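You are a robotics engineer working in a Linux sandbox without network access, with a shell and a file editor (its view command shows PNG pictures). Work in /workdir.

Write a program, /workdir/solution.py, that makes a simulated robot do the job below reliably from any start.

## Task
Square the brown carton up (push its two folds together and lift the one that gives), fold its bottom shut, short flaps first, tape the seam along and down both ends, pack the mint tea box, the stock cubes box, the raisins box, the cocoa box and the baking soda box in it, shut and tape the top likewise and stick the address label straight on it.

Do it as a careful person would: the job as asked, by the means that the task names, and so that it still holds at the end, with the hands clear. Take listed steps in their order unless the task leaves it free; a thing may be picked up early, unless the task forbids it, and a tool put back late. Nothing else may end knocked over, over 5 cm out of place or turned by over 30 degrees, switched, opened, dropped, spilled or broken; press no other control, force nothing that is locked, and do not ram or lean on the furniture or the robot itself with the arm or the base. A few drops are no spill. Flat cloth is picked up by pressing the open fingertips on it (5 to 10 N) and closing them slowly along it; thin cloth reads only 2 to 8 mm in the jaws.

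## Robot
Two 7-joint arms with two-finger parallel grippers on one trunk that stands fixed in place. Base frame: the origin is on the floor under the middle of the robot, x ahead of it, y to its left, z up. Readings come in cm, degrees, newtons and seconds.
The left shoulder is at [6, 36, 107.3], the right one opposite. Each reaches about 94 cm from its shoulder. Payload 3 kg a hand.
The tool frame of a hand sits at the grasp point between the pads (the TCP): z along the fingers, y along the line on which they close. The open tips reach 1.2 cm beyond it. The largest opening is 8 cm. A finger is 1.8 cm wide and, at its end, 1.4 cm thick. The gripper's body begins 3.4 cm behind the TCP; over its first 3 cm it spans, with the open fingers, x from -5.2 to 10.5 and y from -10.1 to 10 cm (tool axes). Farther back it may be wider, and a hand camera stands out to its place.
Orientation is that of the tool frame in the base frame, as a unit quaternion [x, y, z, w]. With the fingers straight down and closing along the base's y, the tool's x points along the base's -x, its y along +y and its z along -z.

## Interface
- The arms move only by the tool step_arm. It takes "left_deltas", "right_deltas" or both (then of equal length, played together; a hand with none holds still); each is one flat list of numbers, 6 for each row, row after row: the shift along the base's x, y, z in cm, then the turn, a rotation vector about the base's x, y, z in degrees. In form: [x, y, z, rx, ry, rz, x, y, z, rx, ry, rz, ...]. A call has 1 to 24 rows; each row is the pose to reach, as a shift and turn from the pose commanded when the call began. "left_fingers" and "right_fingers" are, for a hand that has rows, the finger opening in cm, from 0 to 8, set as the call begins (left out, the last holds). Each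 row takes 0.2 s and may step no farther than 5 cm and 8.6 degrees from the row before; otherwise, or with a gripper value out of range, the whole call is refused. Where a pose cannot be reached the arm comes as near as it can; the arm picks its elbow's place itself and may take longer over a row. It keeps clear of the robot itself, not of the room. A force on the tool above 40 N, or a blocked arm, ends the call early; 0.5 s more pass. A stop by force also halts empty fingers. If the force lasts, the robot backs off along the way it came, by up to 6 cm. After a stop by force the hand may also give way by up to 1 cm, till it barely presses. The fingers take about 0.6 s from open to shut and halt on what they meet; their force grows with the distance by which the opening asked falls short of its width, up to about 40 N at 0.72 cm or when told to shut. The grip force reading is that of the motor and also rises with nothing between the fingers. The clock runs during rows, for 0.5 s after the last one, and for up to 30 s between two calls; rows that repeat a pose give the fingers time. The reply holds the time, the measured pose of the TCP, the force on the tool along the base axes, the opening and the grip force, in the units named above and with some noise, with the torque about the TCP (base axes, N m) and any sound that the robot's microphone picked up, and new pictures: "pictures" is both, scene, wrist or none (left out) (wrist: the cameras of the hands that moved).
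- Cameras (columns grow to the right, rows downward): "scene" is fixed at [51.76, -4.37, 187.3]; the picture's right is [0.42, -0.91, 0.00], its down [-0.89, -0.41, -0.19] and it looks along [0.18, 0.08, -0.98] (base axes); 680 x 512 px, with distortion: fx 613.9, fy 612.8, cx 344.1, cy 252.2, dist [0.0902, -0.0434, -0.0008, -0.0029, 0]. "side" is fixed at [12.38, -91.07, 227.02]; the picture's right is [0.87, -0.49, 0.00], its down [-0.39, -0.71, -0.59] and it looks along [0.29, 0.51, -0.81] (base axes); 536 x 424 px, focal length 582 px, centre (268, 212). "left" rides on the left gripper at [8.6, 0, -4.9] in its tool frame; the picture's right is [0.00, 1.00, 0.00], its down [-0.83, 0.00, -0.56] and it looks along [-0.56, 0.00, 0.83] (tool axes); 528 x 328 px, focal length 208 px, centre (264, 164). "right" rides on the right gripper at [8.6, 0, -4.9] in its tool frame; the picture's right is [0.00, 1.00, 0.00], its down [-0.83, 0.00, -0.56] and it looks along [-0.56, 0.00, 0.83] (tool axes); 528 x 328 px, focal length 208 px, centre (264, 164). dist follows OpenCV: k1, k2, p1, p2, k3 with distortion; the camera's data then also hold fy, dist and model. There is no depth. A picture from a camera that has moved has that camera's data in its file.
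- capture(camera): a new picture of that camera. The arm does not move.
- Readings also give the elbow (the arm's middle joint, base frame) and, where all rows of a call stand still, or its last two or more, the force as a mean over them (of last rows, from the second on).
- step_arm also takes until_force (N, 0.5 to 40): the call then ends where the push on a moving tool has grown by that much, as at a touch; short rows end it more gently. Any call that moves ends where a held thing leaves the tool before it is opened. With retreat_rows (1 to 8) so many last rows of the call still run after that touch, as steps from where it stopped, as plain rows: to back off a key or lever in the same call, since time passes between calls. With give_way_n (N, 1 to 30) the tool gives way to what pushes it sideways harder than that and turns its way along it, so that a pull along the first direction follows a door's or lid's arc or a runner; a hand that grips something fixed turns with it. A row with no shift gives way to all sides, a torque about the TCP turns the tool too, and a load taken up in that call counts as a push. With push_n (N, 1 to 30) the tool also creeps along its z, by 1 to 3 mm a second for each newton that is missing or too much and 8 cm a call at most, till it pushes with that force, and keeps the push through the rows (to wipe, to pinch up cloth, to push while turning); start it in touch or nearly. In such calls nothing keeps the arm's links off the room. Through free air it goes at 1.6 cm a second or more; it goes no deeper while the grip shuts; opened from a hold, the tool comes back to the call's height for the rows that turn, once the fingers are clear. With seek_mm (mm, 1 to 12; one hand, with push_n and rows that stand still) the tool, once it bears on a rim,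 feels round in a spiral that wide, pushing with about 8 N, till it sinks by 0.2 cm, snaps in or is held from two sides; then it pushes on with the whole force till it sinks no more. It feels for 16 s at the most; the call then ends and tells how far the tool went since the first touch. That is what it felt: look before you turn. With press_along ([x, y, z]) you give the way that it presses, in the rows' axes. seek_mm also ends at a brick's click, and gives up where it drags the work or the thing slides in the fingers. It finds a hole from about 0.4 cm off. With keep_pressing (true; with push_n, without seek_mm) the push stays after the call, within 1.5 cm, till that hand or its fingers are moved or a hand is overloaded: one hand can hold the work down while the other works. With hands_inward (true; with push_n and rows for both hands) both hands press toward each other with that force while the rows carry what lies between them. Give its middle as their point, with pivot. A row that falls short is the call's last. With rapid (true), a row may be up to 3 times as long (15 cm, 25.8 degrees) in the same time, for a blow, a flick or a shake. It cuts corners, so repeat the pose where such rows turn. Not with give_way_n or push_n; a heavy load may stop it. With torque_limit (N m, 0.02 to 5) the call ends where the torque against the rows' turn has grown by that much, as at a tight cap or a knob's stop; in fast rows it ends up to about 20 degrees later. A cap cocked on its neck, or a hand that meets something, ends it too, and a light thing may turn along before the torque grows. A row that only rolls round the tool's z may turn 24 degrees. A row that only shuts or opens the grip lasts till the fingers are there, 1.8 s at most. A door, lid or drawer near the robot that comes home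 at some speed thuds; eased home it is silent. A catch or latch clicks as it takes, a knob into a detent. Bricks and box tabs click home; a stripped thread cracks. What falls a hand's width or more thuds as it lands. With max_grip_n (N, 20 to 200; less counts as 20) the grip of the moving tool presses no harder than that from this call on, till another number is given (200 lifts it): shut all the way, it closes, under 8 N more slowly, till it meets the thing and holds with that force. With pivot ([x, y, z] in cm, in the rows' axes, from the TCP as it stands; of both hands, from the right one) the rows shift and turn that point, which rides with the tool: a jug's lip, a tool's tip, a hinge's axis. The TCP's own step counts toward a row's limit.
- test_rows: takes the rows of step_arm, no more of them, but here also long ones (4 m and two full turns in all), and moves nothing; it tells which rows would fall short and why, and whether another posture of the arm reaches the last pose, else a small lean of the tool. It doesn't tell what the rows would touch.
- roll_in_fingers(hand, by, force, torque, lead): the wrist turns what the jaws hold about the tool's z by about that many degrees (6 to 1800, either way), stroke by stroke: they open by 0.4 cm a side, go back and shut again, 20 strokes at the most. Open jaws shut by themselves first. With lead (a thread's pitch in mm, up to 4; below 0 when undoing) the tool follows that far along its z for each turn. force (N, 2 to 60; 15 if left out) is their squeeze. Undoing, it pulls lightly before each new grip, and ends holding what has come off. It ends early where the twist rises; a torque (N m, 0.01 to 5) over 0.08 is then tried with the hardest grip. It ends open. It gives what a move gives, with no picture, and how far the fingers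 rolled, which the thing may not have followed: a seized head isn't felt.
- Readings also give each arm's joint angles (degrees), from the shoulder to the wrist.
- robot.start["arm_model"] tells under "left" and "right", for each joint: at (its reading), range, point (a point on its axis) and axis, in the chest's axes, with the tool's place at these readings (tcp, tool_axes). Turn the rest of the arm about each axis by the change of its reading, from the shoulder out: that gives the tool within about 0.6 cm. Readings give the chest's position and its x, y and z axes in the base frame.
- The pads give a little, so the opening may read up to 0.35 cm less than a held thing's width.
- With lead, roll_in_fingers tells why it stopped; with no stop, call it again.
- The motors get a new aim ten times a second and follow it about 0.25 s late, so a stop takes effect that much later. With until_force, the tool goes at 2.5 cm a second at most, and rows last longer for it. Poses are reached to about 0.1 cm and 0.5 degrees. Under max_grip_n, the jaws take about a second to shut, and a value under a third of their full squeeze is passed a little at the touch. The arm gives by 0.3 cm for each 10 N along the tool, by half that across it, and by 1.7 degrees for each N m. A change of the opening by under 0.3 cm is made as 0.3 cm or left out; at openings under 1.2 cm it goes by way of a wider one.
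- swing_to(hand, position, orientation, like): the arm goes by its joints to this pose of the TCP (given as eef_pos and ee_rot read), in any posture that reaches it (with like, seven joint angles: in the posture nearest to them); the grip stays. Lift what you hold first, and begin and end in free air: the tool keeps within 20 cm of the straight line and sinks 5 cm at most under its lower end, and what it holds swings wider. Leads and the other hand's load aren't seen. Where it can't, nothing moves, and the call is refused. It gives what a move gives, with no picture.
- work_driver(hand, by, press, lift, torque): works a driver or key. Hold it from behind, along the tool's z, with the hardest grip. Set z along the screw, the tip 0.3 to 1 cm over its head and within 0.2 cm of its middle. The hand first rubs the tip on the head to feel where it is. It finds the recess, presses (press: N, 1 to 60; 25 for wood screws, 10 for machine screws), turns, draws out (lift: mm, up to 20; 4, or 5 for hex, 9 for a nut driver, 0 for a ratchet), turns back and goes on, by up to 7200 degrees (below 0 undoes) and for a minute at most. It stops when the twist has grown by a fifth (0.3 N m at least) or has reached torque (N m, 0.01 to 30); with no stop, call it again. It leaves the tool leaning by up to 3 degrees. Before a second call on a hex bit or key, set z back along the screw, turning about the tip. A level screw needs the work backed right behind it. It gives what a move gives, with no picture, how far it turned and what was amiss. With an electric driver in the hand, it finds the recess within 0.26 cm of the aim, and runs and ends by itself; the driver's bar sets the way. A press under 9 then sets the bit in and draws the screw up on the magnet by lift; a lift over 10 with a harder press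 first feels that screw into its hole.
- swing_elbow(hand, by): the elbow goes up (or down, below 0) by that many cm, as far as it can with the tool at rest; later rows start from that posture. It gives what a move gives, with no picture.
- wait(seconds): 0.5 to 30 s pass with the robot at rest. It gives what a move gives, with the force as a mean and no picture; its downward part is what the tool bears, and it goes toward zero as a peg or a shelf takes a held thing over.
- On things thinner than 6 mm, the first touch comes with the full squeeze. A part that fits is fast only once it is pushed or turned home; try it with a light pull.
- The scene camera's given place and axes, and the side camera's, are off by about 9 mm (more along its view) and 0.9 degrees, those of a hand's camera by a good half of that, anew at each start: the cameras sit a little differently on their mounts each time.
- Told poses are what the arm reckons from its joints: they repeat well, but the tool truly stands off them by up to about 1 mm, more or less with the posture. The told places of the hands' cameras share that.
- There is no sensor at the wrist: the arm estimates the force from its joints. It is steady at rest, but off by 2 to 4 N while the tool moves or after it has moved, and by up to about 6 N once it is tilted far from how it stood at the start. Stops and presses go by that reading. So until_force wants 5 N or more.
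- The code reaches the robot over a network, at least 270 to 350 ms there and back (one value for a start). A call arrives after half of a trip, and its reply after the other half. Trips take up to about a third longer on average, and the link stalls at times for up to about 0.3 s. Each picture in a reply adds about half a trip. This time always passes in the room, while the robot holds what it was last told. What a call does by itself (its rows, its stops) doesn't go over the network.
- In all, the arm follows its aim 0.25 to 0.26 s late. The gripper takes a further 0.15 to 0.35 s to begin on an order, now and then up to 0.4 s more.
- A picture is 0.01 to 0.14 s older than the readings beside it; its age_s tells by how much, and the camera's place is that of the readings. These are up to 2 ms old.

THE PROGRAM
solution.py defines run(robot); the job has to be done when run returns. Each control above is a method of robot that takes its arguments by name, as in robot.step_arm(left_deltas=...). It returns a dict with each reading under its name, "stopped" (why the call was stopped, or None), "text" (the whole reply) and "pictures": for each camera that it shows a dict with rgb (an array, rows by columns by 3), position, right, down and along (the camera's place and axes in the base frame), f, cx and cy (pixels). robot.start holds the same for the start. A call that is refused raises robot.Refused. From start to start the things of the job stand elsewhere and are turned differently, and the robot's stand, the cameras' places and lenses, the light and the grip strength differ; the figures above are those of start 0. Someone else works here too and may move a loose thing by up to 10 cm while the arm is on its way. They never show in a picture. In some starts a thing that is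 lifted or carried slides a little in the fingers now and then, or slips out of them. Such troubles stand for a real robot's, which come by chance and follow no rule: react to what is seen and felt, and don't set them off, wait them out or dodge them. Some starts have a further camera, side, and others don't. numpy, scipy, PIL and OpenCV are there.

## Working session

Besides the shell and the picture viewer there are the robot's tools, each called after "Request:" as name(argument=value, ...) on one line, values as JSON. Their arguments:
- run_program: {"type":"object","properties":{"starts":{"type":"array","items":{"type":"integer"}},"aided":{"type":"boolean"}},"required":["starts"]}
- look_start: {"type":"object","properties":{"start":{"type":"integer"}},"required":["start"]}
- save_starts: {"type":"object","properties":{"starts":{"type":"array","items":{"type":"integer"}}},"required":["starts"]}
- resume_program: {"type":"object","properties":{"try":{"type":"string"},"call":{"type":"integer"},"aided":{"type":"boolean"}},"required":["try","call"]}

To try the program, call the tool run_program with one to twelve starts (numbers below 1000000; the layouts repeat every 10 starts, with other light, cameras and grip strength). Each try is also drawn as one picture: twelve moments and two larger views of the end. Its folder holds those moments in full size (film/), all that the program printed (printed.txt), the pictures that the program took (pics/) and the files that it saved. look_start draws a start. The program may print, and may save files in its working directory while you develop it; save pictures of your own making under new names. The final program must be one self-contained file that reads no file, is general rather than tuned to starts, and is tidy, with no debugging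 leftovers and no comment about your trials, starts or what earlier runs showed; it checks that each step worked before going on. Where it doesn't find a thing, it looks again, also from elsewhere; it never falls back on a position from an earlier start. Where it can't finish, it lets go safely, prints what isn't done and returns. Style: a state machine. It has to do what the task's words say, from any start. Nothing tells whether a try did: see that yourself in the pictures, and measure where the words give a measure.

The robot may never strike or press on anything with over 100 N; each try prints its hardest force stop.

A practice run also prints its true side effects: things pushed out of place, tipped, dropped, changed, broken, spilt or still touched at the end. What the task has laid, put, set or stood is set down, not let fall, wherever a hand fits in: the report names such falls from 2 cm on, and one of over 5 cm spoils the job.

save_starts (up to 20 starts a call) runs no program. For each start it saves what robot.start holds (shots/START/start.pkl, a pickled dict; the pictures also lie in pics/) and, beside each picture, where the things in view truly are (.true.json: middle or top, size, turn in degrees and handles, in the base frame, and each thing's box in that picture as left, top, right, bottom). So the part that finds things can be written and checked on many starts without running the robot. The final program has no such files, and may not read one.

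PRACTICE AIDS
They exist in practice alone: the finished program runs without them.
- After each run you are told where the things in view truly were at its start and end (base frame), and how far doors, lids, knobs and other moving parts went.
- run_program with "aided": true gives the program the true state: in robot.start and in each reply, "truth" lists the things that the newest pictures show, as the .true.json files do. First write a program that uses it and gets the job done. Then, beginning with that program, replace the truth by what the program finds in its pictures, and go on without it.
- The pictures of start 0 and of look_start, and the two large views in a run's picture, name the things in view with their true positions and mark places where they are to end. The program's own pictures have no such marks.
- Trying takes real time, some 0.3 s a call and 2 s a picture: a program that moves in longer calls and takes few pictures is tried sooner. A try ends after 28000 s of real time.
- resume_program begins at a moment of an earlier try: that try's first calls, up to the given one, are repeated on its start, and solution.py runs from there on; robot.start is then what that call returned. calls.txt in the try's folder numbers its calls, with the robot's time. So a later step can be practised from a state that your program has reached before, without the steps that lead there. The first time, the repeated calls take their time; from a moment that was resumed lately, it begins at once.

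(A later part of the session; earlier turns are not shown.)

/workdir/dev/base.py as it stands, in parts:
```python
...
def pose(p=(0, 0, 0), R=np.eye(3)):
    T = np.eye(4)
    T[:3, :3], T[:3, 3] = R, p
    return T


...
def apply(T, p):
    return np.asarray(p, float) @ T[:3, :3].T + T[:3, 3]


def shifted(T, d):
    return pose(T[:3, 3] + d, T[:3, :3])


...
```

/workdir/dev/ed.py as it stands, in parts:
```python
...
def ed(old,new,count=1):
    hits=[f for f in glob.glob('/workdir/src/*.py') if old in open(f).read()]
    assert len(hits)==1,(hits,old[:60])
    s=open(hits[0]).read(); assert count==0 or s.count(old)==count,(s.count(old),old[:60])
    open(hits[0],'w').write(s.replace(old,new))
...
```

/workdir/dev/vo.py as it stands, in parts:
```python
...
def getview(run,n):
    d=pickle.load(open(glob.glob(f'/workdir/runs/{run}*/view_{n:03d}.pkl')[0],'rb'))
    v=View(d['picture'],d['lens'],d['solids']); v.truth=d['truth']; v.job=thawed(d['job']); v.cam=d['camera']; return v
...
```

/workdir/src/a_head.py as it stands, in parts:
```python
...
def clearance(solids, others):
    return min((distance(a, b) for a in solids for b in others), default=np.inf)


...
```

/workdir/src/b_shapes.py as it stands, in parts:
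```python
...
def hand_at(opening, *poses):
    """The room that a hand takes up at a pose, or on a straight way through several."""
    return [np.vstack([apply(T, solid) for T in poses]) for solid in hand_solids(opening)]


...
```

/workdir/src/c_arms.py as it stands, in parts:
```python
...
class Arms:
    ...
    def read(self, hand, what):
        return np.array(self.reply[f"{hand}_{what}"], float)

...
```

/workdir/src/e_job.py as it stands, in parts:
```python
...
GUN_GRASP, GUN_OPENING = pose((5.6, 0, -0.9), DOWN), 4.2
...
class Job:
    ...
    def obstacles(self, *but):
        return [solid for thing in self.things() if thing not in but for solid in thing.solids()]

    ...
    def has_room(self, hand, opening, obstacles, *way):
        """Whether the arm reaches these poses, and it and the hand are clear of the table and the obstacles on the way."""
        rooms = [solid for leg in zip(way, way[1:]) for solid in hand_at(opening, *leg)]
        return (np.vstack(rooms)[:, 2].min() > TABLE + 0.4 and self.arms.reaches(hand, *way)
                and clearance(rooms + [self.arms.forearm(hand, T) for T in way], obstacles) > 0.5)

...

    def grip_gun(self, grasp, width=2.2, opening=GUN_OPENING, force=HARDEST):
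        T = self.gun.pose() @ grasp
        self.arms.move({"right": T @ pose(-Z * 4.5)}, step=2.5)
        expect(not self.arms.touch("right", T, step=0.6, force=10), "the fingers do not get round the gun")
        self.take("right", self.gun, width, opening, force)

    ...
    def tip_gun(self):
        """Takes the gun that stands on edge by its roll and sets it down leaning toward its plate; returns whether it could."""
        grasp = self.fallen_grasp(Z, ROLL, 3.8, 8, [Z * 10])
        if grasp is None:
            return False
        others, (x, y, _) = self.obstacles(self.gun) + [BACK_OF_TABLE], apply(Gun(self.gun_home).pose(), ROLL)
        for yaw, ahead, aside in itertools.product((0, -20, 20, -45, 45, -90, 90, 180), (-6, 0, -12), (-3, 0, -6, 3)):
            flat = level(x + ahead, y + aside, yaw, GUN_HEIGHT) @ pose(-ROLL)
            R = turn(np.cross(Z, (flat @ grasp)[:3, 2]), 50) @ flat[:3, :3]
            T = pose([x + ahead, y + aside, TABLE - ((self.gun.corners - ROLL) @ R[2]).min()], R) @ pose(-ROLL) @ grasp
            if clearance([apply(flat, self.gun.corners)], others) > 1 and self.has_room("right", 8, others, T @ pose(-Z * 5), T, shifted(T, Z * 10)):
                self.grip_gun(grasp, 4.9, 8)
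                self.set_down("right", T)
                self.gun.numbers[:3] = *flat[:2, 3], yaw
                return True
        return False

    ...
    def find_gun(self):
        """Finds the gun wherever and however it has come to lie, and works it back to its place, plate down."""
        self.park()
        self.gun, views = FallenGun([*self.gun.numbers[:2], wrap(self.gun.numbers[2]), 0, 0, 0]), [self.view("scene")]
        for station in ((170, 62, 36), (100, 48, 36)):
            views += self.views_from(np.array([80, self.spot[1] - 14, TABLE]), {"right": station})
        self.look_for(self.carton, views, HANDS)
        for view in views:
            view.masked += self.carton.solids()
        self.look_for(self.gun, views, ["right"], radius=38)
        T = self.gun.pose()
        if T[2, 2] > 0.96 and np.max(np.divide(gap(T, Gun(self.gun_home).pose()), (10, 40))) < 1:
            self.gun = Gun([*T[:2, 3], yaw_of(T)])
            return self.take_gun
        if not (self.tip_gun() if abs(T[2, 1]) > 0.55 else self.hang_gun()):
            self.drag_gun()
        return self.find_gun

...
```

```bash
cd /workdir; cat src/d_vision.py; cat dev/hook.py dev/off.py dev/p15.py dev/t12.py dev/t31.py
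```

```text
# ------------------------------------------------------------------------------------------------------------ vision

LENS_SPREADS = {"scene": [0.6, 0.6, 1.2, 0.8, 0.8, 0.8, 0.003], "left": [0.03, 0.4, 0.8, 0.6, 0.6, 0.6, 0.001]}
LENS_SPREADS["right"] = LENS_SPREADS["left"]
LIKELY, SURE = 0.4, 0.65


def balanced(rgb):
    """The picture with its colour cast taken out."""
    pixels = rgb[::4, ::4].reshape(-1, 3).astype(np.float32)
    pixels = pixels[(pixels.min(axis=1) > 35) & (pixels.max(axis=1) < 235)]
    casts, grey = np.log(pixels / pixels[:, 1:2]), np.zeros(3)
    for window in (0.3, 0.2, 0.15, 0.1):
        near = casts[np.abs(casts - grey).max(axis=1) < window]
        grey = np.median(near, axis=0) if len(near) > 50 else grey
    return rgb / np.exp(grey - grey.mean()).astype(np.float32)


def sample(image, pixels):
    at = np.asarray(pixels, np.float32).reshape(-1, pixels.shape[-2], 2) - 0.5
    values = cv2.remap(image, at[..., 0], at[..., 1], cv2.INTER_LINEAR, borderMode=cv2.BORDER_REPLICATE)
    return values.reshape(*pixels.shape[:-1], *image.shape[2:])


class View:
    """A picture and its camera. lens is that camera's error (shift, turn, zoom), shared by all its views."""

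    def __init__(self, picture, lens, masked):
        self.rgb = balanced(np.asarray(picture["rgb"]))
        self.lens, self.masked = lens, masked
        self.told = pose(picture["position"], axes(picture["along"], np.array(picture["right"])))
        self.focal = np.array([picture["f"], picture.get("fy", picture["f"])], float)
        self.centre = np.array([picture["cx"], picture["cy"]], float)
        self.dist = np.array(picture.get("dist", np.zeros(5)), float)
        self.size = np.array(self.rgb.shape[1::-1])
        red, green, blue = np.moveaxis(self.rgb, 2, 0)
        self.light = self.rgb.mean(axis=2)
        self.chroma = (red - (green + blue) / 2 + 0.866j * (green - blue)) / (self.light + 20)
        self.tints = {}

    def local(self, points, lens=None):
        lens = self.lens if lens is None else lens
        return ((points - self.told[:3, 3]) @ self.told[:3, :3] - lens[:3]) @ cv2.Rodrigues(np.radians(lens[3:6]))[0]

    def project(self, points, lens=None):
        p = self.local(np.asarray(points, float), lens)
        x, y = np.moveaxis(p[..., :2] / np.maximum(p[..., 2:], 0.5), -1, 0)
        k1, k2, p1, p2, k3 = self.dist
        r2 = np.minimum(x * x + y * y, 1.0)
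        radial = 1 + r2 * (k1 + r2 * (k2 + r2 * k3))
        bent = [x * radial + 2 * p1 * x * y + p2 * (r2 + 2 * x * x), y * radial + 2 * p2 * x * y + p1 * (r2 + 2 * y * y)]
        return np.stack(bent, axis=-1) * self.focal * (1 + (self.lens if lens is None else lens)[6]) + self.centre

    def paint(self, solids):
        mask = np.zeros(self.rgb.shape[:2], np.float32)
        for corners in solids:
            if self.local(corners)[:, 2].max() > 4:
                hull = cv2.convexHull(np.clip(self.project(corners) - 0.5, -4000, 4000).astype(np.float32))
                cv2.fillConvexPoly(mask, np.round(hull * 16).astype(np.int32), 1.0, shift=4)
        return mask

    def open_pixels(self):
        """1 where the robot does not stand in the way."""
        mask = 1 - cv2.dilate(self.paint(self.masked), np.ones((13, 13)))
        mask[:3], mask[-3:], mask[:, :3], mask[:, -3:] = 0, 0, 0, 0
        return mask

    def tint(self, name):
        """How much each pixel looks like the named thing, from 0 to about 0.6."""
        if name not in self.tints:
            if name == "white":
                score = np.moveaxis(self.rgb, 2, 0).min(axis=0) / 300
            else:
                turned = self.chroma * np.exp(-1j * np.radians(HUES[name]))
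                score = np.clip((turned.real - 1.5 * np.abs(turned.imag)) * (3 if name in PALE else 1), 0, 0.6)
            if name in BOXES:
                score = cv2.morphologyEx(score, cv2.MORPH_CLOSE, cv2.getStructuringElement(cv2.MORPH_ELLIPSE, (15, 15)))
            self.tints[name] = score.astype(np.float32)
        return self.tints[name]

    def outline(self, shape, spacing=5.0):
        """Points on the shape's visible outline: two corners and a share between them, the normal and the part."""
        found, first = [np.zeros((0, 6))], 0
        for index, (corners, _) in enumerate(shape):
            if self.local(corners)[:, 2].min() > 1:
                at = self.project(corners)
                hull = cv2.convexHull(at.astype(np.float32), returnPoints=False)[:, 0]
                for a, b in zip(hull, np.roll(hull, -1)):
                    edge = at[b] - at[a]
                    count = min(int(np.hypot(*edge) / spacing + 0.6), 80)
                    if count:
                        row = np.array([first + a, first + b, 0, *unit([edge[1], -edge[0]]), index])
                        found.append(row + np.outer((np.arange(count) + 0.5) / count, np.eye(6)[2]))
            first += len(corners)
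        found = np.vstack(found)
        if not len(found):
            return found
        at = self.project(along_edges(np.vstack(solids_of(shape)), found))
        covered = sample(self.paint(solids_of(shape)), at[:, None] + found[:, None, 3:5] * [[1.5], [3.0]])
        return found[(covered.max(axis=1) < 0.5) & (sample(self.open_pixels(), at) > 0.5)]

    def edges(self, shape, reach):
        """The outline's points, where the picture has its edge within reach pixels of each, and whether it has one."""
        points = self.outline(shape)
        if not len(points):
            return points, np.zeros((0, 2)), np.zeros(0, bool)
        at, normal = self.project(along_edges(np.vstack(solids_of(shape)), points)), points[:, 3:5]
        steps = np.arange(-reach - 2, reach + 2.1, 0.5)
        lines = at[:, None] + steps[:, None] * normal[:, None]
        tints = np.array([tint for _, tint in shape])[points[:, 5].astype(int)]
        profile = np.zeros(lines.shape[:2])
        for name in set(tints):
            rows = tints == name
            beside = normal[rows, None, ::-1] * [1.3, -1.3]
            profile[rows] = sum(sample(self.tint(name), lines[rows] + k * beside) for k in (-1, 0, 1)) / 3
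        sums = np.cumsum(np.pad(profile, ((0, 0), (1, 0))), axis=1)
        inside, outside = (sums[:, 4:-5] - sums[:, :-9]) / 4, (sums[:, 9:] - sums[:, 5:-4]) / 4
        drop = inside - outside
        best = np.argmax(drop * np.exp(-0.5 * (steps[4:-4] / reach) ** 2), axis=1)
        near = np.clip(best[:, None] + np.arange(-3, 4), 0, drop.shape[1] - 1)
        weights = np.take_along_axis(drop, near, axis=1)
        weights = np.maximum(weights - 0.6 * weights.max(axis=1, keepdims=True), 1e-9)
        offset = (steps[4:-4][near] * weights).sum(axis=1) / weights.sum(axis=1)
        rows = np.arange(len(points))
        clear = (drop[rows, best] > 0.1) & (outside[rows, best] < 0.7 * inside[rows, best])
        return points, at + offset[:, None] * normal, clear


def along_edges(corners, points):
    a, b = corners[points[:, 0].astype(int)], corners[points[:, 1].astype(int)]
    return a + points[:, 2:3] * (b - a)


def fit(shape, guess, spread, views, lenses=None, reaches=(14, 14, 9, 9, 6, 4, 3, 3)):
    """Moves shape(numbers) onto its edges in the views, and with it the given lenses.

    Returns the numbers and the share of the visible outline that lies on an edge.
    """
    count, spread = len(guess), np.concatenate([spread] + [LENS_SPREADS[camera] for camera in lenses or {}])
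    lenses = list((lenses or {}).values())
    expected = np.concatenate([guess, *lenses]).astype(float)
    state = expected.copy()
    slots = [next((count + 7 * k for k, lens in enumerate(lenses) if lens is view.lens), None) for view in views]

    def misses(numbers, seen):
        corners = np.vstack(solids_of(shape(numbers[:count])))
        return np.concatenate([
            ((view.project(along_edges(corners, points[clear]), slot and numbers[slot:slot + 7]) - edge[clear])
             * points[clear, 3:5]).sum(axis=1) for view, slot, (points, edge, clear) in zip(views, slots, seen)])

    for reach in reaches:
        seen = [view.edges(shape(state[:count]), reach) for view in views]
        miss = misses(state, seen)
        if len(miss) < 12:
            return np.array(guess, float), 0.0
        slopes = np.column_stack([(misses(state + 1e-3 * step, seen) - miss) / 1e-3 for step in np.diag(spread)])
        step = np.zeros(len(state))
        for scale in np.linspace(reach / 2, reach / 5, 4):
            weights = 0.3 / (1 + ((miss + slopes @ step) / scale) ** 2) ** 2
            step = -np.linalg.solve(slopes.T @ (slopes * weights[:, None]) + np.eye(len(state)),
                                    slopes.T @ (weights * miss) + (state - expected) / spread)
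        state += step * spread
        for k, lens in enumerate(lenses):
            lens[:] = state[count + 7 * k:count + 7 * k + 7]
    middle = np.vstack(solids_of(shape(state[:count]))).mean(axis=0)
    allowed = np.repeat([max(1.5, 0.25 * view.focal[0] / np.linalg.norm(view.local(middle))) for view in views],
                        [clear.sum() for _, _, clear in seen])
    return state[:count], np.sum(np.abs(miss + slopes @ step) < allowed) / sum(len(points) for points, _, _ in seen)


def search(view, shape, guess, radius, turns, keep=3):
    """The likeliest places for shape(x, y, yaw, ...) within radius of the guess, turned from it by one of turns."""
    cell, around = 0.5, np.array(guess[:2])
    corners = np.vstack(solids_of(shape(guess)))
    height = corners[:, 2].mean()
    eye = apply(view.told, view.lens[:3])
    half, shifts = int((np.abs(corners[:, :2] - around).max() * 1.5 + 3) / cell), int(radius / cell)
    ticks = np.arange(-half - shifts, half + shifts + 1) * cell
    grid = np.stack(np.broadcast_arrays(around[0] + ticks, around[1] + ticks[:, None], height), axis=-1)
    pixels = view.project(grid)
    seen = sample(view.open_pixels(), pixels) * (view.local(grid)[..., 2] > 1)
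    maps = {tint: ((sample(view.tint(tint), pixels) - 0.15) * seen).astype(np.float32) for _, tint in shape(guess)}
    scores = []
    for by in turns:
        masks = {tint: np.zeros((2 * half + 1,) * 2, np.float32) for tint in maps}
        for part, tint in shape([*around, guess[2] + by, *guess[3:]]):
            cast = eye + (part - eye) * (eye[2] - height) / np.maximum(eye[2] - part[:, 2:], 3)
            cv2.fillConvexPoly(masks[tint], cv2.convexHull(np.round((cast[:, :2] - around) / cell + half).astype(np.int32)), 1)
        whole = np.max(list(masks.values()), axis=0)
        rings = {tint: cv2.dilate(mask, np.ones((7, 7))) * (1 - whole) for tint, mask in masks.items()}
        scores.append(sum(cv2.matchTemplate(maps[tint], masks[tint] / max(masks[tint].sum(), 1) - rings[tint] / max(rings[tint].sum(), 1),
                                            cv2.TM_CCORR) for tint in maps) / len(maps))
    scores, places = np.array(scores), []
    for _ in range(keep):
        k, row, column = np.unravel_index(np.argmax(scores), scores.shape)
        if scores[k, row, column] > 0.08:
            places.append((np.array([*(around + (np.array([column, row]) - shifts) * cell), guess[2] + turns[k], *guess[3:]]),
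                           scores[k, row, column]))
        scores[:, max(row - 8, 0):row + 9, max(column - 8, 0):column + 9] = 0
    return places


def centre_on_fingers(views):
    """Sets a hand camera's sideways error by the middle between its open fingers' black pads."""
    view, pads = views[0], apply(np.linalg.inv(CAMERA), [0.5, 0, 0.3])
    column, row = view.project(apply(view.told, pads))
    light = np.max([cv2.GaussianBlur(other.light, (0, 0), 1) for other in views], axis=0)
    light = cv2.morphologyEx(light, cv2.MORPH_CLOSE, np.ones((11, 11)))
    darkest, middle = light[int(row) - 25:int(row) + 25].min(axis=0), int(column)
    limit = (darkest.min() + np.median(darkest[middle - 50:middle + 50])) / 2
    inner = [middle + 0.5 + side * (50 + np.argmax(darkest[middle + 50 * side::side] < limit)) for side in (-1, 1)]
    if 5.5 < (inner[1] - inner[0]) * pads[2] / view.focal[0] < 9:
        view.lens[0] += (column - np.mean(inner)) * view.local(apply(view.told, pads))[2] / view.focal[0]


def locate(thing, views, radius, taken):
    """Finds the thing where it was thought to be or else within radius of there, but not in the room that is taken."""
    numbers, support = fit(thing.shape, thing.numbers, thing.spread, views)
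    guesses = thing.guesses()
    for view in views:
        if support > SURE and len(guesses) == 1:
            break
        places = [found for guess in guesses for found in search(view, thing.shape, guess, radius, thing.turns)]
        for place, _ in sorted(places, key=lambda found: -found[1])[:12]:
            if clearance([np.array([[*place[:2], TABLE + 0.5]])], taken) > 1:
                found = fit(thing.shape, place, thing.spread, views)
                numbers, support = max((numbers, support), found, key=lambda fitted: fitted[1])
    if support > LIKELY:
        thing.numbers = numbers
    return support > LIKELY


def bare_places(carton, views):
    """How many places along the seam and down the ends are seen without tape, which is redder than the card beside it."""
    places = [((x, 0, TOP), Z) for x in range(-10, 11, 2)]
    places += [((end * END, 0, TOP - depth), end * X) for end in (-1, 1) for depth in (1.5, 3.7)]
    bare = 0
    for point, normal in places:
        across, contrasts = apply(carton.pose(), point + np.outer((-1, 0, 1, -5, -4, 4, 5), Y)), []
        for view in views:
            pixels = view.project(across)
            if unit(view.told[:3, 3] - across[1]) @ carton.pose()[:3, :3] @ normal > 0.3 and sample(view.open_pixels(), pixels).min() > 0.5:
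                red, _, blue = np.log(sample(view.rgb, pixels) + 8).T
                contrasts.append(np.median((red - blue)[:3]) - np.median((red - blue)[3:]))
        bare += max(contrasts, default=1) < 0.18
    return bare


def front_edge(view, things):
    """The x of the table's front edge: the line across which the colour changes most."""
    xs = np.arange(42, 64, 0.25)
    pixels = view.project(np.stack(np.broadcast_arrays(xs, np.arange(-50, 40.0)[:, None], TABLE), axis=-1))
    bare = view.open_pixels() * (1 - cv2.dilate(view.paint([solid for thing in things for solid in thing.solids()]), np.ones((7, 7))))
    colours, seen = np.log(sample(view.rgb, pixels) + 10), sample(bare, pixels) > 0.5
    changes, usable = colours[:, 4:] - colours[:, :-4], seen[:, 4:] & seen[:, :-4]
    strength = [np.median(np.linalg.norm(cv2.blur(changes[usable[:, k], k], (1, 5)), axis=1)) if usable[:, k].sum() > 10 else 0
                for k in range(len(xs) - 4)]
    return xs[2 + int(np.argmax(strength))]


# ---- development only
import sys, pickle, base64, time, traceback, zlib
np.set_printoptions(precision=1, suppress=True, linewidth=200)
class Proxy:
    def __init__(self, robot, calls=0):
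        self.r, self.calls, self.start, self.Refused, self.truth = robot, calls, robot.start, robot.Refused, {}
        self.log = open("log.txt", "w")
    def __getattr__(self, name):
        f = getattr(self.r, name)
        def g(**kw):
            try: out = f(**kw)
            except self.Refused as e:
                self.calls += 1; self.log.write(f"#{self.calls} {name} REFUSED {e}\n"); raise
            self.calls += 1
            for t in out.get("truth", []) or []: self.truth[t["name"]] = t
            s = f"#{self.calls} {name} " + " ".join(f"{k}={v}" for k, v in kw.items() if "deltas" not in k and k not in ("position", "orientation", "like"))
            if name != "capture":
                s += f" t={out['clock']}"
                for h in HANDS:
                    if h + "_deltas" in kw or kw.get("hand") == h or name == "wait":
                        s += f" |{h[0]} n={len(kw.get(h + '_deltas', [])) // 6} p={np.array(out[h+'_eef_pos'])} F={np.array(out[h+'_wrist_force'])} M={np.round(out[h+'_moment'],2).tolist()} o={out[h+'_opening']} q={np.round(out[h+'_joint angles']).astype(int).tolist()}"
                s += " " + " ; ".join(l[:200] for l in out["text"].split("\n") if l and not l.startswith(("clock", "left_", "right_", "chest", "left joints", "right joints")))
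            self.log.write(s + "\n"); self.log.flush()
            return out
        return g
_view = Job.view
def view(self, camera):
    P = self.arms.robot
    picture = P.capture(camera=camera)["pictures"][camera]
    solids = self.arms.solids(forearms=camera == "scene")
    pickle.dump(dict(picture=picture, camera=camera, solids=solids, lens=self.lenses[camera].copy(), truth=dict(P.truth), job=frozen(self)), open(f"view_{P.calls:03d}.pkl", "wb"))
    return View(picture, self.lenses[camera], solids)
Job.view = view
_fit = fit
def fit(shape, guess, spread, views, *a, **k):
    out = _fit(shape, guess, spread, views, *a, **k)
    if PROXY: PROXY.log.write(f"    fit {getattr(getattr(shape, '__self__', None), 'name', '?')} {len(views)} views {np.array(guess)} -> {out[0]} {out[1]:.2f}\n")
    return out
def frozen(o):
    if isinstance(o, (Job, Thing, Arms, Kinematics)):
        return ("obj", type(o).__name__, {k: frozen(v) for k, v in o.__dict__.items() if k not in ("robot", "reply")})
    if callable(o): return None
    if isinstance(o, Held): return ("held2", o.thing.name, (o.grasp, o.width, o.opening))
    if isinstance(o, list): return [frozen(v) for v in o]
    if isinstance(o, dict): return {k: frozen(v) for k, v in o.items()}
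    return o
def thawed(o):
    if isinstance(o, tuple) and len(o) == 3 and isinstance(o[0], str) and o[0] == "obj":
        t = object.__new__(globals()[o[1]]); t.__dict__.update({k: thawed(v) for k, v in o[2].items()}); return t
    if isinstance(o, list): return [thawed(v) for v in o]
    if isinstance(o, dict): return {k: thawed(v) for k, v in o.items()}
    return o
PROXY = None
class Halt(BaseException): pass
def watch(name):
    method = getattr(Job, name)
    def state(self):
        P = self.arms.robot
        pickle.dump((name, P.calls, frozen(self)), open(f"state_{P.calls:03d}_{name}.pkl", "wb"))
        if name in STOP and P.calls > FIRST: raise Halt
        P.log.write(f"== {name}\n"); t0 = time.process_time()
        try:
            return method(self)
        except Trouble as e:
            P.log.write(f"!! {e}\n"); raise
        finally:
            flaps = {"".join(w[0] for w in n.split()[2:]): round(t["now"]) for n, t in P.truth.items() if "now" in t and "carton" in n}
            P.log.write(f"   carton {self.carton.numbers} {flaps} cpu {time.process_time() - t0:.1f}\n")
    state.__name__, state.__doc__ = name, method.__doc__
    setattr(Job, name, state)
for _name in STATES_: watch(_name)
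def run(robot):
    global PROXY, FIRST
    if RESUME:
        name, FIRST, job = pickle.loads(zlib.decompress(base64.b64decode(RESUME)))
        PROXY = Proxy(robot, FIRST); job = thawed(job)
        job.arms.robot, job.arms.reply = PROXY, robot.start
        if "clock" not in robot.start: job.arms.reply = robot.wait(seconds=0.5); PROXY.calls += 1
        job.held = {h: Held(next(t for t in job.things() if t.name == v[1]), *v[2]) for h, v in job.__dict__.get("held", {}).items()}
        for h, v in job.held.items():
            if abs(v.grasp[2, 3]) > 40: v.grasp = np.linalg.inv(v.thing.pose()) @ v.grasp
        name = START or {"tape": "start_tape"}.get(name, name)
        PROXY.start = dict(job.arms.reply, arm_model=MODEL); fresh = Job(PROXY)
        job.arms.kinematics = fresh.arms.kinematics
        for a, b in [(job, fresh), (job.arms, fresh.arms), (job.gun, fresh.gun), (job.label, fresh.label), (job.carton, fresh.carton)] + [(box, Box(box.name, box.numbers)) for box in job.boxes + job.packed]:
            for k, v in b.__dict__.items(): a.__dict__.setdefault(k, v)
    else:
        PROXY = Proxy(robot); job, name, FIRST = Job(PROXY), "survey", 0
    try:
        exec(PATCH, globals() | dict(job=job))
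        job.run(getattr(job, name))
    except Halt: print("halted")
    except Exception: print(' < '.join(f'{f.name}:{f.line[:60]}' for f in traceback.extract_tb(sys.exc_info()[2])[::-1][:5]), repr(sys.exc_info()[1]))
# offline job from a saved state: job=offline(run,name,k)
exec(open('/workdir/dev/vo.py').read())
class Stop(Exception): pass
def offline(J):
    class R: start=pickle.load(open('/workdir/shots/0/start.pkl','rb'))
    f=Job(R); J.arms=f.arms; J.held={}
    def say(name,stop=False):
        def g(*a,**k):
            print(' ',name,*[({h:np.reshape(T,(-1,4,4))[-1,:3,2:].T.round(1).tolist() for h,T in x.items()} if isinstance(x,dict) else (x[:3,2:].T.round(1).tolist() if isinstance(x,np.ndarray) and x.shape==(4,4) else x if isinstance(x,str) else '')) for x in a])
            if stop: raise Stop
        return g
    J.park=lambda *a:None; J.travel=say('travel'); J.drag=say('drag'); J.grip_gun=say('grip'); J.set_down=say('set_down')
    J.arms.move=say('move'); J.let_go=J.arms.shift=lambda *a,**k:None
    return J
A=job.arms; P=A.robot
def drive(job,state,until):
    n=0
    while state.__name__!=until and n<14:
        n+=1
        try: state=state()
        except Trouble as e:
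            print(state.__name__,e); job.interrupted=job.start_tape; state=job.recover
    if n>=14: raise Halt
for kind in KINDS:
    drive(job,job.take_gun,"start_tape")
    C=job.carton.pose()
    waiting=shifted(job.gun_pose(END+4,-TAIL,0),-18*C[:3,1])
    if kind<1:
        way=A.route("right",waiting,TABLE+2.5,TAPING_POSTURE["right"]); k=int(kind*len(way)); A.move({"right":way[:k+1]})
    else:
        job.travel({"right":waiting},step=3,degrees=6,like=TAPING_POSTURE); print(job.follow_gun())
        if kind==2: job.roll((END+4,-TAIL,0),step=3)
        if kind==3: A.move({"right":shifted(job.gun_pose(END-8,0,35),-18*C[:3,1])},step=3)
    P.log.write(f">> drop {kind}\n"); job.let_go("right"); A.wait(2)
    job.interrupted=job.start_tape
    drive(job,job.recover,"take_gun")
raise Halt
exec(open('/workdir/dev/t4.py').read().rsplit('if __name__',1)[0])
for s in map(int,sys.argv[1:]):
    J=job_of(s); t0=time.time(); print(s,'spot',J.spot,'flat',J.carton.numbers[:3])
    try:
        J.make_room(); print('   open at',J.opening_place(),round(time.time()-t0,1))
        J.carton=J.opened_carton(); J.carton.numbers[0]+=1
        J.look_at_carton=lambda: None; J.last=J.boxes[0]
        no=lambda *a,**k: None
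        J.set_down=J.view=J.look_for=J.approach_carton=J.let_go=J.arms.touch=no; J.holds=lambda h: True
        def mv(w,**k):
            T=np.reshape(w['left'],(-1,4,4))[-1]; J.arms.at=lambda h: T
            if not J.arms.reaches('left',T): print('   UNREACHED')
        J.arms.move=mv
        n=0
        while J.boxes and n<12: n+=1; J.pack()
        print('   packed',round(time.time()-t0,1))
    except Trouble as e: print('   TROUBLE',e)
exec(open('/workdir/dev/off.py').read())
for n in ([94.3,4.3,271,-2.6,178.5,0.1],[87.8,-4.5,278,-2.3,175,0],[77.6,-4.2,275,-3,180,0],[86,-10,90,0,0,0],[86,8,-90,0,0,0],[90,-20,170,0,0,0]):
    J=offline(getstate('094_start30','find_gun',0)); J.gun=FallenGun(n); J.travel=lambda *a,**k:None; J.arms.move=J.travel
    t0=time.time(); print(J.gun.numbers)
    try:
        for _ in range(4):
            if J.hang_gun(): break
            J.drag_gun(); print(' ->',J.gun.numbers,round(time.time()-t0))
    except Trouble as e: print(e)
```

View /workdir/v/a.png

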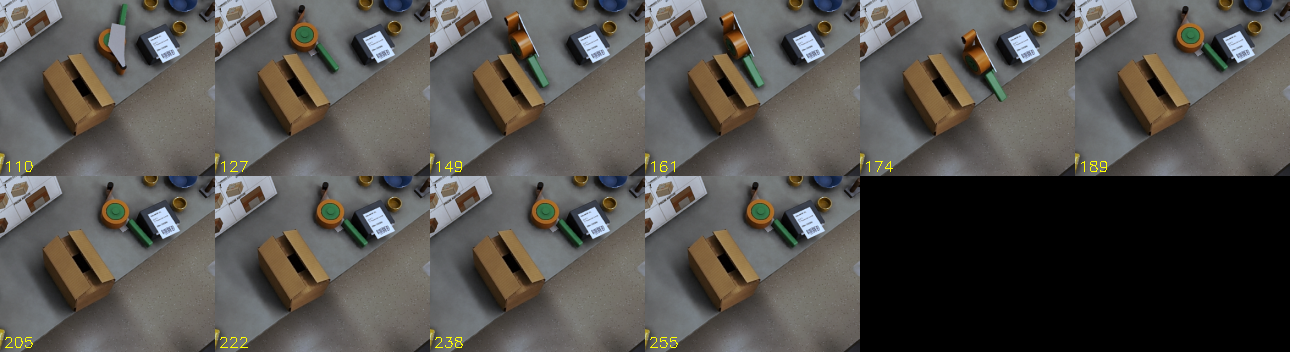

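```bash
cd /workdir/dev; cat t4.py vo.py st.sh lg.sh sc.py sh.py; ./st.sh 096_start30 | cut -c1-600
```

```text
exec(open('/workdir/dev/vo.py').read())
exec(open('/workdir/dev/t2.py').read().split("if __name__")[0].split("\n",1)[1])
FLAT=[(70.85,1.9,-13),(71,8,0),(70.45,-9,20),(71,13,0),(65,8.6,-4),(71,3,0),(65.8,4.2,8),(69.9,3.6,12),(71,3,0),(71,-2,0)]
EDGE=[56.25,51.5,56.25,51.5,51.5,51.5,51.5,56.25,51.5,51.5]
S=pickle.load(open('/workdir/shots/0/start.pkl','rb'))
class R: start=S
def job_of(s):
    T=truth(s); J=Job(R); J.carton.numbers[:3]=FLAT[s]; J.edge=EDGE[s]
    for b in J.boxes: t=T[b.name+' box']; b.numbers=np.array([*t['centre'][:2],t['yaw']])
    g=T.get('green tape gun',dict(handles=[[66,-24.5]],yaw=-3)); J.gun.numbers=np.array([*g['handles'][0][:2],g['yaw']])
    l=T['address label']; J.label.numbers=np.array([*l['centre'][:2],l['yaw']+90])
    J.left_limit=max(b.numbers[1] for b in J.boxes)
    a=max(J.gun.numbers[1] + 22, -1); J.spot=np.array([max(63-a/2, J.edge + 9.5), a, SEAM])
    J.travel=lambda *a,**k: None; J.set_down=lambda *a,**k: print('      ->',J.last.numbers)
    def pick(box,grasp,opening): J.last=box; print('   pick',box.name,box.numbers,'tilt',round(np.degrees(np.arccos(-grasp[2,2]))),opening); return True
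    J.pick=pick; J.hover=lambda b,g,o: print("   drag",b.name,round(np.degrees(np.arccos(-g[2,2])))) or True; J.arms.touch=J.arms.move=J.arms.shift=lambda *a,**k: None
    return J
if __name__=='__main__':
  for s in range(10):
    J=job_of(s); t0=time.time(); print(s,'spot',J.spot,'flat',J.carton.numbers[:3])
    try:
        J.make_room(); print('   open at',J.opening_place(),round(time.time()-t0,1))
    except Trouble as e: print('   TROUBLE',e)
import pickle,glob,json,sys,time
from PIL import Image
for f in sorted(glob.glob('/workdir/src/[a-e]_*.py')): exec(compile(open(f).read(),f,'exec'))
np.set_printoptions(precision=2, suppress=True, linewidth=200)
def save(im,f='/workdir/v/a.png'): Image.fromarray(np.clip(np.asarray(im),0,255).astype(np.uint8)).save(f)
def tool(r,h): return pose(r[h+'_eef_pos'],Rotation.from_quat(r[h+'_ee_rot']).as_matrix())
def solids(r): return [apply(tool(r,h),s) for h in ('left','right') for s in hand_solids(r[h+'_opening'])]
def views_of(run,lens,pat='*'):
    out=[]
    for f in sorted(glob.glob(f'/workdir/runs/{run}/snap_{pat}.pkl')):
        s=pickle.load(open(f,'rb')); cam=list(s['pictures'])[0]
        if cam=='side': continue
        v=View(s['pictures'][cam],lens[cam],solids(s['reading'])); v.cam=cam; v.truth={t['name']:t for t in s.get('truth',[])}; out.append(v)
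    return out
def draw(v,shape,k=1.5,reach=4,crop=False):
    im=cv2.resize(np.clip(v.rgb*(0.6+0.4*v.open_pixels()[...,None]),0,255).astype(np.uint8),None,fx=k,fy=k,interpolation=cv2.INTER_CUBIC)
    pts,edge,clear=v.edges(shape,reach)
    at=v.project(along_edges(np.vstack([c for c,_ in shape]),pts))
    for a,e,c in zip(at,edge,clear):
        d=np.linalg.norm(a-e)
        cv2.circle(im,tuple(int(x*16) for x in a*k-0.5),20,(0,255,0) if c and d<1.5 else (255,0,0),-1,cv2.LINE_AA,4)
        if c and d>0.7: cv2.line(im,tuple(int(x*16) for x in a*k-0.5),tuple(int(x*16) for x in (a+(e-a)*4)*k-0.5),(0,255,255),1,cv2.LINE_AA,4)
    if crop and len(at):
        lo=np.maximum(at.min(0)*k-25,0).astype(int); hi=(at.max(0)*k+25).astype(int); im=im[lo[1]:hi[1],lo[0]:hi[0]]
    return im
def sheet(ims,cols=3,f='/workdir/v/a.png'):
    h=max(i.shape[0] for i in ims); w=max(i.shape[1] for i in ims)
    M=np.zeros((-(-len(ims)//cols)*h,cols*w,3),np.uint8)
    for k,i in enumerate(ims): M[k//cols*h:k//cols*h+i.shape[0],k%cols*w:k%cols*w+i.shape[1]]=i
    save(M,f)
def newlens(): return {c:np.zeros(7) for c in ('scene','left','right')}
def thawed(o):
    if isinstance(o, tuple) and len(o) == 3 and isinstance(o[0], str) and o[0] == "obj":
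        t = object.__new__(globals()[o[1]]); t.__dict__.update({k: thawed(v) for k, v in o[2].items()}); return t
    if isinstance(o, list): return [thawed(v) for v in o]
    if isinstance(o, dict): return {k: thawed(v) for k, v in o.items()}
    return o
def getview(run,n):
    d=pickle.load(open(glob.glob(f'/workdir/runs/{run}*/view_{n:03d}.pkl')[0],'rb'))
    v=View(d['picture'],d['lens'],d['solids']); v.truth=d['truth']; v.job=thawed(d['job']); v.cam=d['camera']; return v
def getstate(run,name,k=-1): return thawed(pickle.load(open(sorted(glob.glob(f'/workdir/runs/{run}*/state_*_{name}.pkl'))[k],'rb'))[2])
#!/bin/bash
# st.sh run : states and troubles
for d in /workdir/runs/$1*; do echo -n "$(basename $d): "; awk '/^#[0-9]+ /{n=substr($1,2)+0} /^== /{printf "%s@%d ",$2,n} /^!! /{printf "[!!%d] ",n}' $d/log.txt; echo; done
#!/bin/bash
# lg.sh run(048_start0) from-call to-call [width] [q] : compact log
awk -v a=$2 -v b=$3 '/^#[0-9]+ /{n=substr($1,2)+0} n>=a&&n<=b' /workdir/runs/$1*/log.txt | grep -v " capture " | grep -v "^   carton" | sed -E 's/ t=[0-9.]+//; s/step_arm //; s/ +/ /g; s/\[ /[/g; s/left_fingers/lf/; s/right_fingers/rf/; s/stops so far: [0-9]+ ;//; s/\((left|right) hand\): the force on the tool changed.*/TOUCH/; s/out of reach, approached as far as the arm can/OOR/; s/the commanded pose.*//; s/ n=[0-9]+//g; s/\. /.0 /g; s/\(1 is at the shoulder\)//' | sed -E "s/ o=[0-9.]+//g; s/\\.0 \\]/.0]/g" | ( case "$5" in q) sed -E 's/ M=\[[^]]*\]//g';; m) sed -E 's/ q=\[[^]]*\]//g';; *) sed -E 's/ [qM]=\[[^]]*\]//g';; esac ) | cut -c1-${4:-220}
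exec(open('/workdir/dev/vo.py').read())
run=sys.argv[1]; NS=[int(n) for n in sys.argv[2].split(",")] if "-" not in sys.argv[2] else range(int(sys.argv[2].split("-")[0]),int(sys.argv[2].split("-")[1])+1); k=float(sys.argv[3]) if len(sys.argv)>3 else 0.7
ims=[]
for f in sorted(glob.glob(f'/workdir/runs/{run}*/view_*.pkl')):
    n=int(f[f.rfind('_')+1:-4])
    if n in NS and pickle.load(open(f,'rb'))['camera']=='scene':
        im=cv2.resize(np.clip(getview(run,n).rgb[60:380,230:620],0,255).astype(np.uint8),None,fx=k,fy=k,interpolation=cv2.INTER_AREA)
        cv2.putText(im,str(n),(3,im.shape[0]-5),0,0.5,(255,255,0),1); ims.append(im)
sheet(ims,int(sys.argv[4]) if len(sys.argv)>4 else 5)
exec(open('/workdir/dev/vo.py').read())
run=sys.argv[1]; ns=sorted(int(f[-7:-4]) for f in glob.glob(f'/workdir/runs/{run}*/view_*.pkl'))
a=sys.argv[2]
ns=[n for n in ns if int(a.split('-')[0])<=n<=int(a.split('-')[1])] if '-' in a else [int(n) for n in a.split(',')]
k=float(sys.argv[3]) if len(sys.argv)>3 else 0.75
vs=[getview(run,n) for n in ns]; print([(n,v.cam) for n,v in zip(ns,vs)])
sheet([cv2.resize(np.clip(v.rgb if v.cam!='scene' else v.rgb[90:418,80:608],0,255).astype(np.uint8),None,fx=k,fy=k,interpolation=cv2.INTER_AREA if k<1 else cv2.INTER_CUBIC) for v in vs],cols=int(sys.argv[4]) if len(sys.argv)>4 else 3)
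096_start30: take_gun@0 recover@102 find_gun@108 find_gun@125 take_gun@131 recover@141 find_gun@147 find_gun@159 find_gun@172 find_gun@186 take_gun@193 [!!198] recover@198 find_gun@203 take_gun@209 [!!215] recover@215 find_gun@220 take_gun@226 [!!231] recover@231 find_gun@236 take_gun@242 [!!248] recover@248 find_gun@253 take_gun@259 [!!264] recover@264 
```

```bash
cd /workdir/dev; cat ed.py; python3 - <<'E'
from ed import *
ed('''    def grip_gun(self, grasp''','''    def room_at_handle(self, T):
        """How much room the fingers have round the handle of a gun that lies at this pose."""
        return clearance(hand_at(GUN_OPENING, T @ GUN_GRASP)[:2], self.obstacles(self.gun))

    def grip_gun(self, grasp''')
ed('''            if clearance([apply(flat, self.gun.corners)], others) > 1 and self.has_room("right", 8, others, T @ pose(-Z * 5), T, shifted(T, Z * 10)):
''','''            if (clearance([apply(flat, self.gun.corners)], others) > 1 and self.room_at_handle(flat) > 2
                    and self.has_room("right", 8, others, T @ pose(-Z * 5), T, shifted(T, Z * 10))):
''')
ed('''(10, 40))) < 1:
            self.gun = Gun''','''(10, 40))) < 1 and self.room_at_handle(T) > 0.5:
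            self.gun = Gun''')
E
python3 - <<'E'
exec(open('/workdir/dev/vo.py').read())
a=[getview('089_start31',n) for n in (450,456) if glob.glob(f'/workdir/runs/089_start31/view_{n}.pkl')]
print(sorted(glob.glob('/workdir/runs/089_start31/view_4[4-9]*')), sorted(glob.glob('/workdir/runs/089_start33/view_4[2-9]*')))
E
./lg.sh 089_start33 427 452 260 q; python3 sh.py 089_start31 445-460 0.8 3
```

```text
import glob
def ed(old,new,count=1):
    hits=[f for f in glob.glob('/workdir/src/*.py') if old in open(f).read()]
    assert len(hits)==1,(hits,old[:60])
    s=open(hits[0]).read(); assert count==0 or s.count(old)==count,(s.count(old),old[:60])
    open(hits[0],'w').write(s.replace(old,new))
def between(a,b,new):
    hits=[f for f in glob.glob('/workdir/src/*.py') if a in open(f).read()]
    assert len(hits)==1,(hits,a)
    s=open(hits[0]).read(); i=s.index(a); j=s.index(b,i+1) if b else len(s)
    open(hits[0],'w').write(s[:i]+new+s[j:])
['/workdir/runs/089_start31/view_442.pkl', '/workdir/runs/089_start31/view_445.pkl', '/workdir/runs/089_start31/view_449.pkl', '/workdir/runs/089_start31/view_456.pkl', '/workdir/runs/089_start31/view_458.pkl', '/workdir/runs/089_start31/view_465.pkl', '/workdir/runs/089_start31/view_466.pkl', '/workdir/runs/089_start31/view_467.pkl'] ['/workdir/runs/089_start33/view_420.pkl', '/workdir/runs/089_start33/view_421.pkl', '/workdir/runs/089_start33/view_424.pkl', '/workdir/runs/089_start33/view_427.pkl', '/workdir/runs/089_start33/view_431.pkl', '/workdir/runs/089_start33/view_438.pkl', '/workdir/runs/089_start33/view_445.pkl', '/workdir/runs/089_start33/view_446.pkl', '/workdir/runs/089_start33/view_447.pkl', '/workdir/runs/089_start33/view_450.pkl', '/workdir/runs/089_start33/view_457.pkl', '/workdir/runs/089_start33/view_458.pkl', '/workdir/runs/089_start33/view_459.pkl']
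== take_label
#428 |l p=[36.0 34.0 106.] F=[0.9 0.1 -0.5] q=[6, -46, -2, 161, -2, 65, 5] |r p=[36.1 -33.9 106.0] F=[-1.4 0.1 -0.3] q=[-7, -47, 10, 161, 8, 66, -3] 
#429 swing_to hand=right |r p=[53.2 -28.1 96.4] F=[-3.0 -0.6 0.4] q=[-17, -2, 38, 160, 34, -23, -106] 
#430 rf=3.0 |r p=[53.4 -28.1 88.6] F=[-3.1 -0.6 -2.3] q=[-6, 12, 30, 150, 60, -19, -132] 
 fit label 1 views [61.7 -28.0 0.3] -> [61.5 -28.2 0.4] 0.98
#432 |r p=[57.1 -28.3 82.7] F=[-2.4 -1.6 -1.0] q=[-8, 27, 28, 143, 48, -26, -127] 
#433 rf=1.4 |r p=[57.2 -28.3 82.7] F=[-2.1 -0.9 1.1] q=[-8, 27, 28, 143, 48, -26, -127] 
#434 |r p=[57.0 -28.2 83.4] F=[-1.7 -1.2 -2.5] q=[-7, 26, 27, 144, 49, -25, -127] 
#435 rf=0.0 |r p=[57.2 -28.2 83.8] F=[0.2 0.1 7.9] q=[-8, 25, 28, 144, 49, -26, -127] 
#436 |r p=[57.1 -28.3 87.6] F=[-1.3 -2.0 0.4] q=[3, 17, 18, 144, 61, -17, -134] 
#437 |r p=[53.0 -28.3 96.4] F=[-1.2 -1.2 0.7] q=[-11, -2, 32, 161, 35, -23, -107] 
== lay_label
#439 |l p=[36.0 34.0 106.] F=[0.5 -0.4 0.1] q=[6, -46, -2, 161, -2, 65, 5] |r p=[53.0 -32.0 96.4] F=[-1.6 0.2 0.2] q=[-13, -4, 24, 164, 16, -22, -96] 
#440 |r p=[53.0 -32.0 96.4] F=[-1.6 0.0 0.2] q=[-14, -4, 24, 164, 15, -22, -96] 
#441 swing_to REFUSED it found no way there; nothing moved
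!! a swing ended early: refused: it found no way there; nothing moved
#442 |l p=[36.0 34.0 106.] F=[0.4 -0.4 -0.4] q=[6, -46, -2, 160, -2, 66, 6] |r p=[35.9 -34.0 106.0] F=[-2.5 0.4 -0.2] q=[-21, -50, 23, 160, 19, 68, -12] 
#443 swing_to hand=right |r p=[36.0 -34.0 105.9] F=[-1.7 -0.5 1.0] q=[2, -46, 2, 161, 1, 65, 3] 
#444 |l p=[55.1 22.0 100.6] F=[-0.5 -1.1 0.5] q=[30, -5, -16, 136, 15, 42, -69] |r p=[48.9 -7.2 100.5] F=[-3.3 -1.2 0.0] q=[23, -6, 10, 140, 8, 33, -21] 
 fit carton 3 views [60.5 5.6 -11.9 92.1 90.0 90.0 90.0 90.0] -> [60.5 5.6 -11.8 92.3 86.8 84.6 88.6 90.0] 0.88
== lay_label
#448 |l p=[55.1 32.0 100.6] F=[-0.1 -1.8 0.4] q=[24, -7, -22, 138, 14, 45, -80] |r p=[48.9 -32.0 100.6] F=[-2.1 -1.3 -0.4] q=[12, -19, -10, 153, 11, 37, -53] 
#449 |r p=[56.5 10.0 97.4] F=[-1.4 -2.5 0.6] q=[27, 25, 24, 107, -69, 49, 17] 
 fit carton 1 views [60.5 5.6 -11.8 92.3 86.8 84.6 88.6 90.0] -> [60.5 5.6 -11.8 92.3 86.8 84.6 88.6 90.0] 0.83
#451 |r p=[57.1 9.9 88.0] F=[-2.8 0.8 0.5] q=[30, 35, 19, 105, -78, 46, 26] 
#452 |r p=[57.0 9.9 87.6] F=[-3.4 1.1 1.7] q=[30, 35, 19, 105, -78, 46, 27] 
[(445, 'right'), (449, 'right'), (456, 'right'), (458, 'scene')]
```

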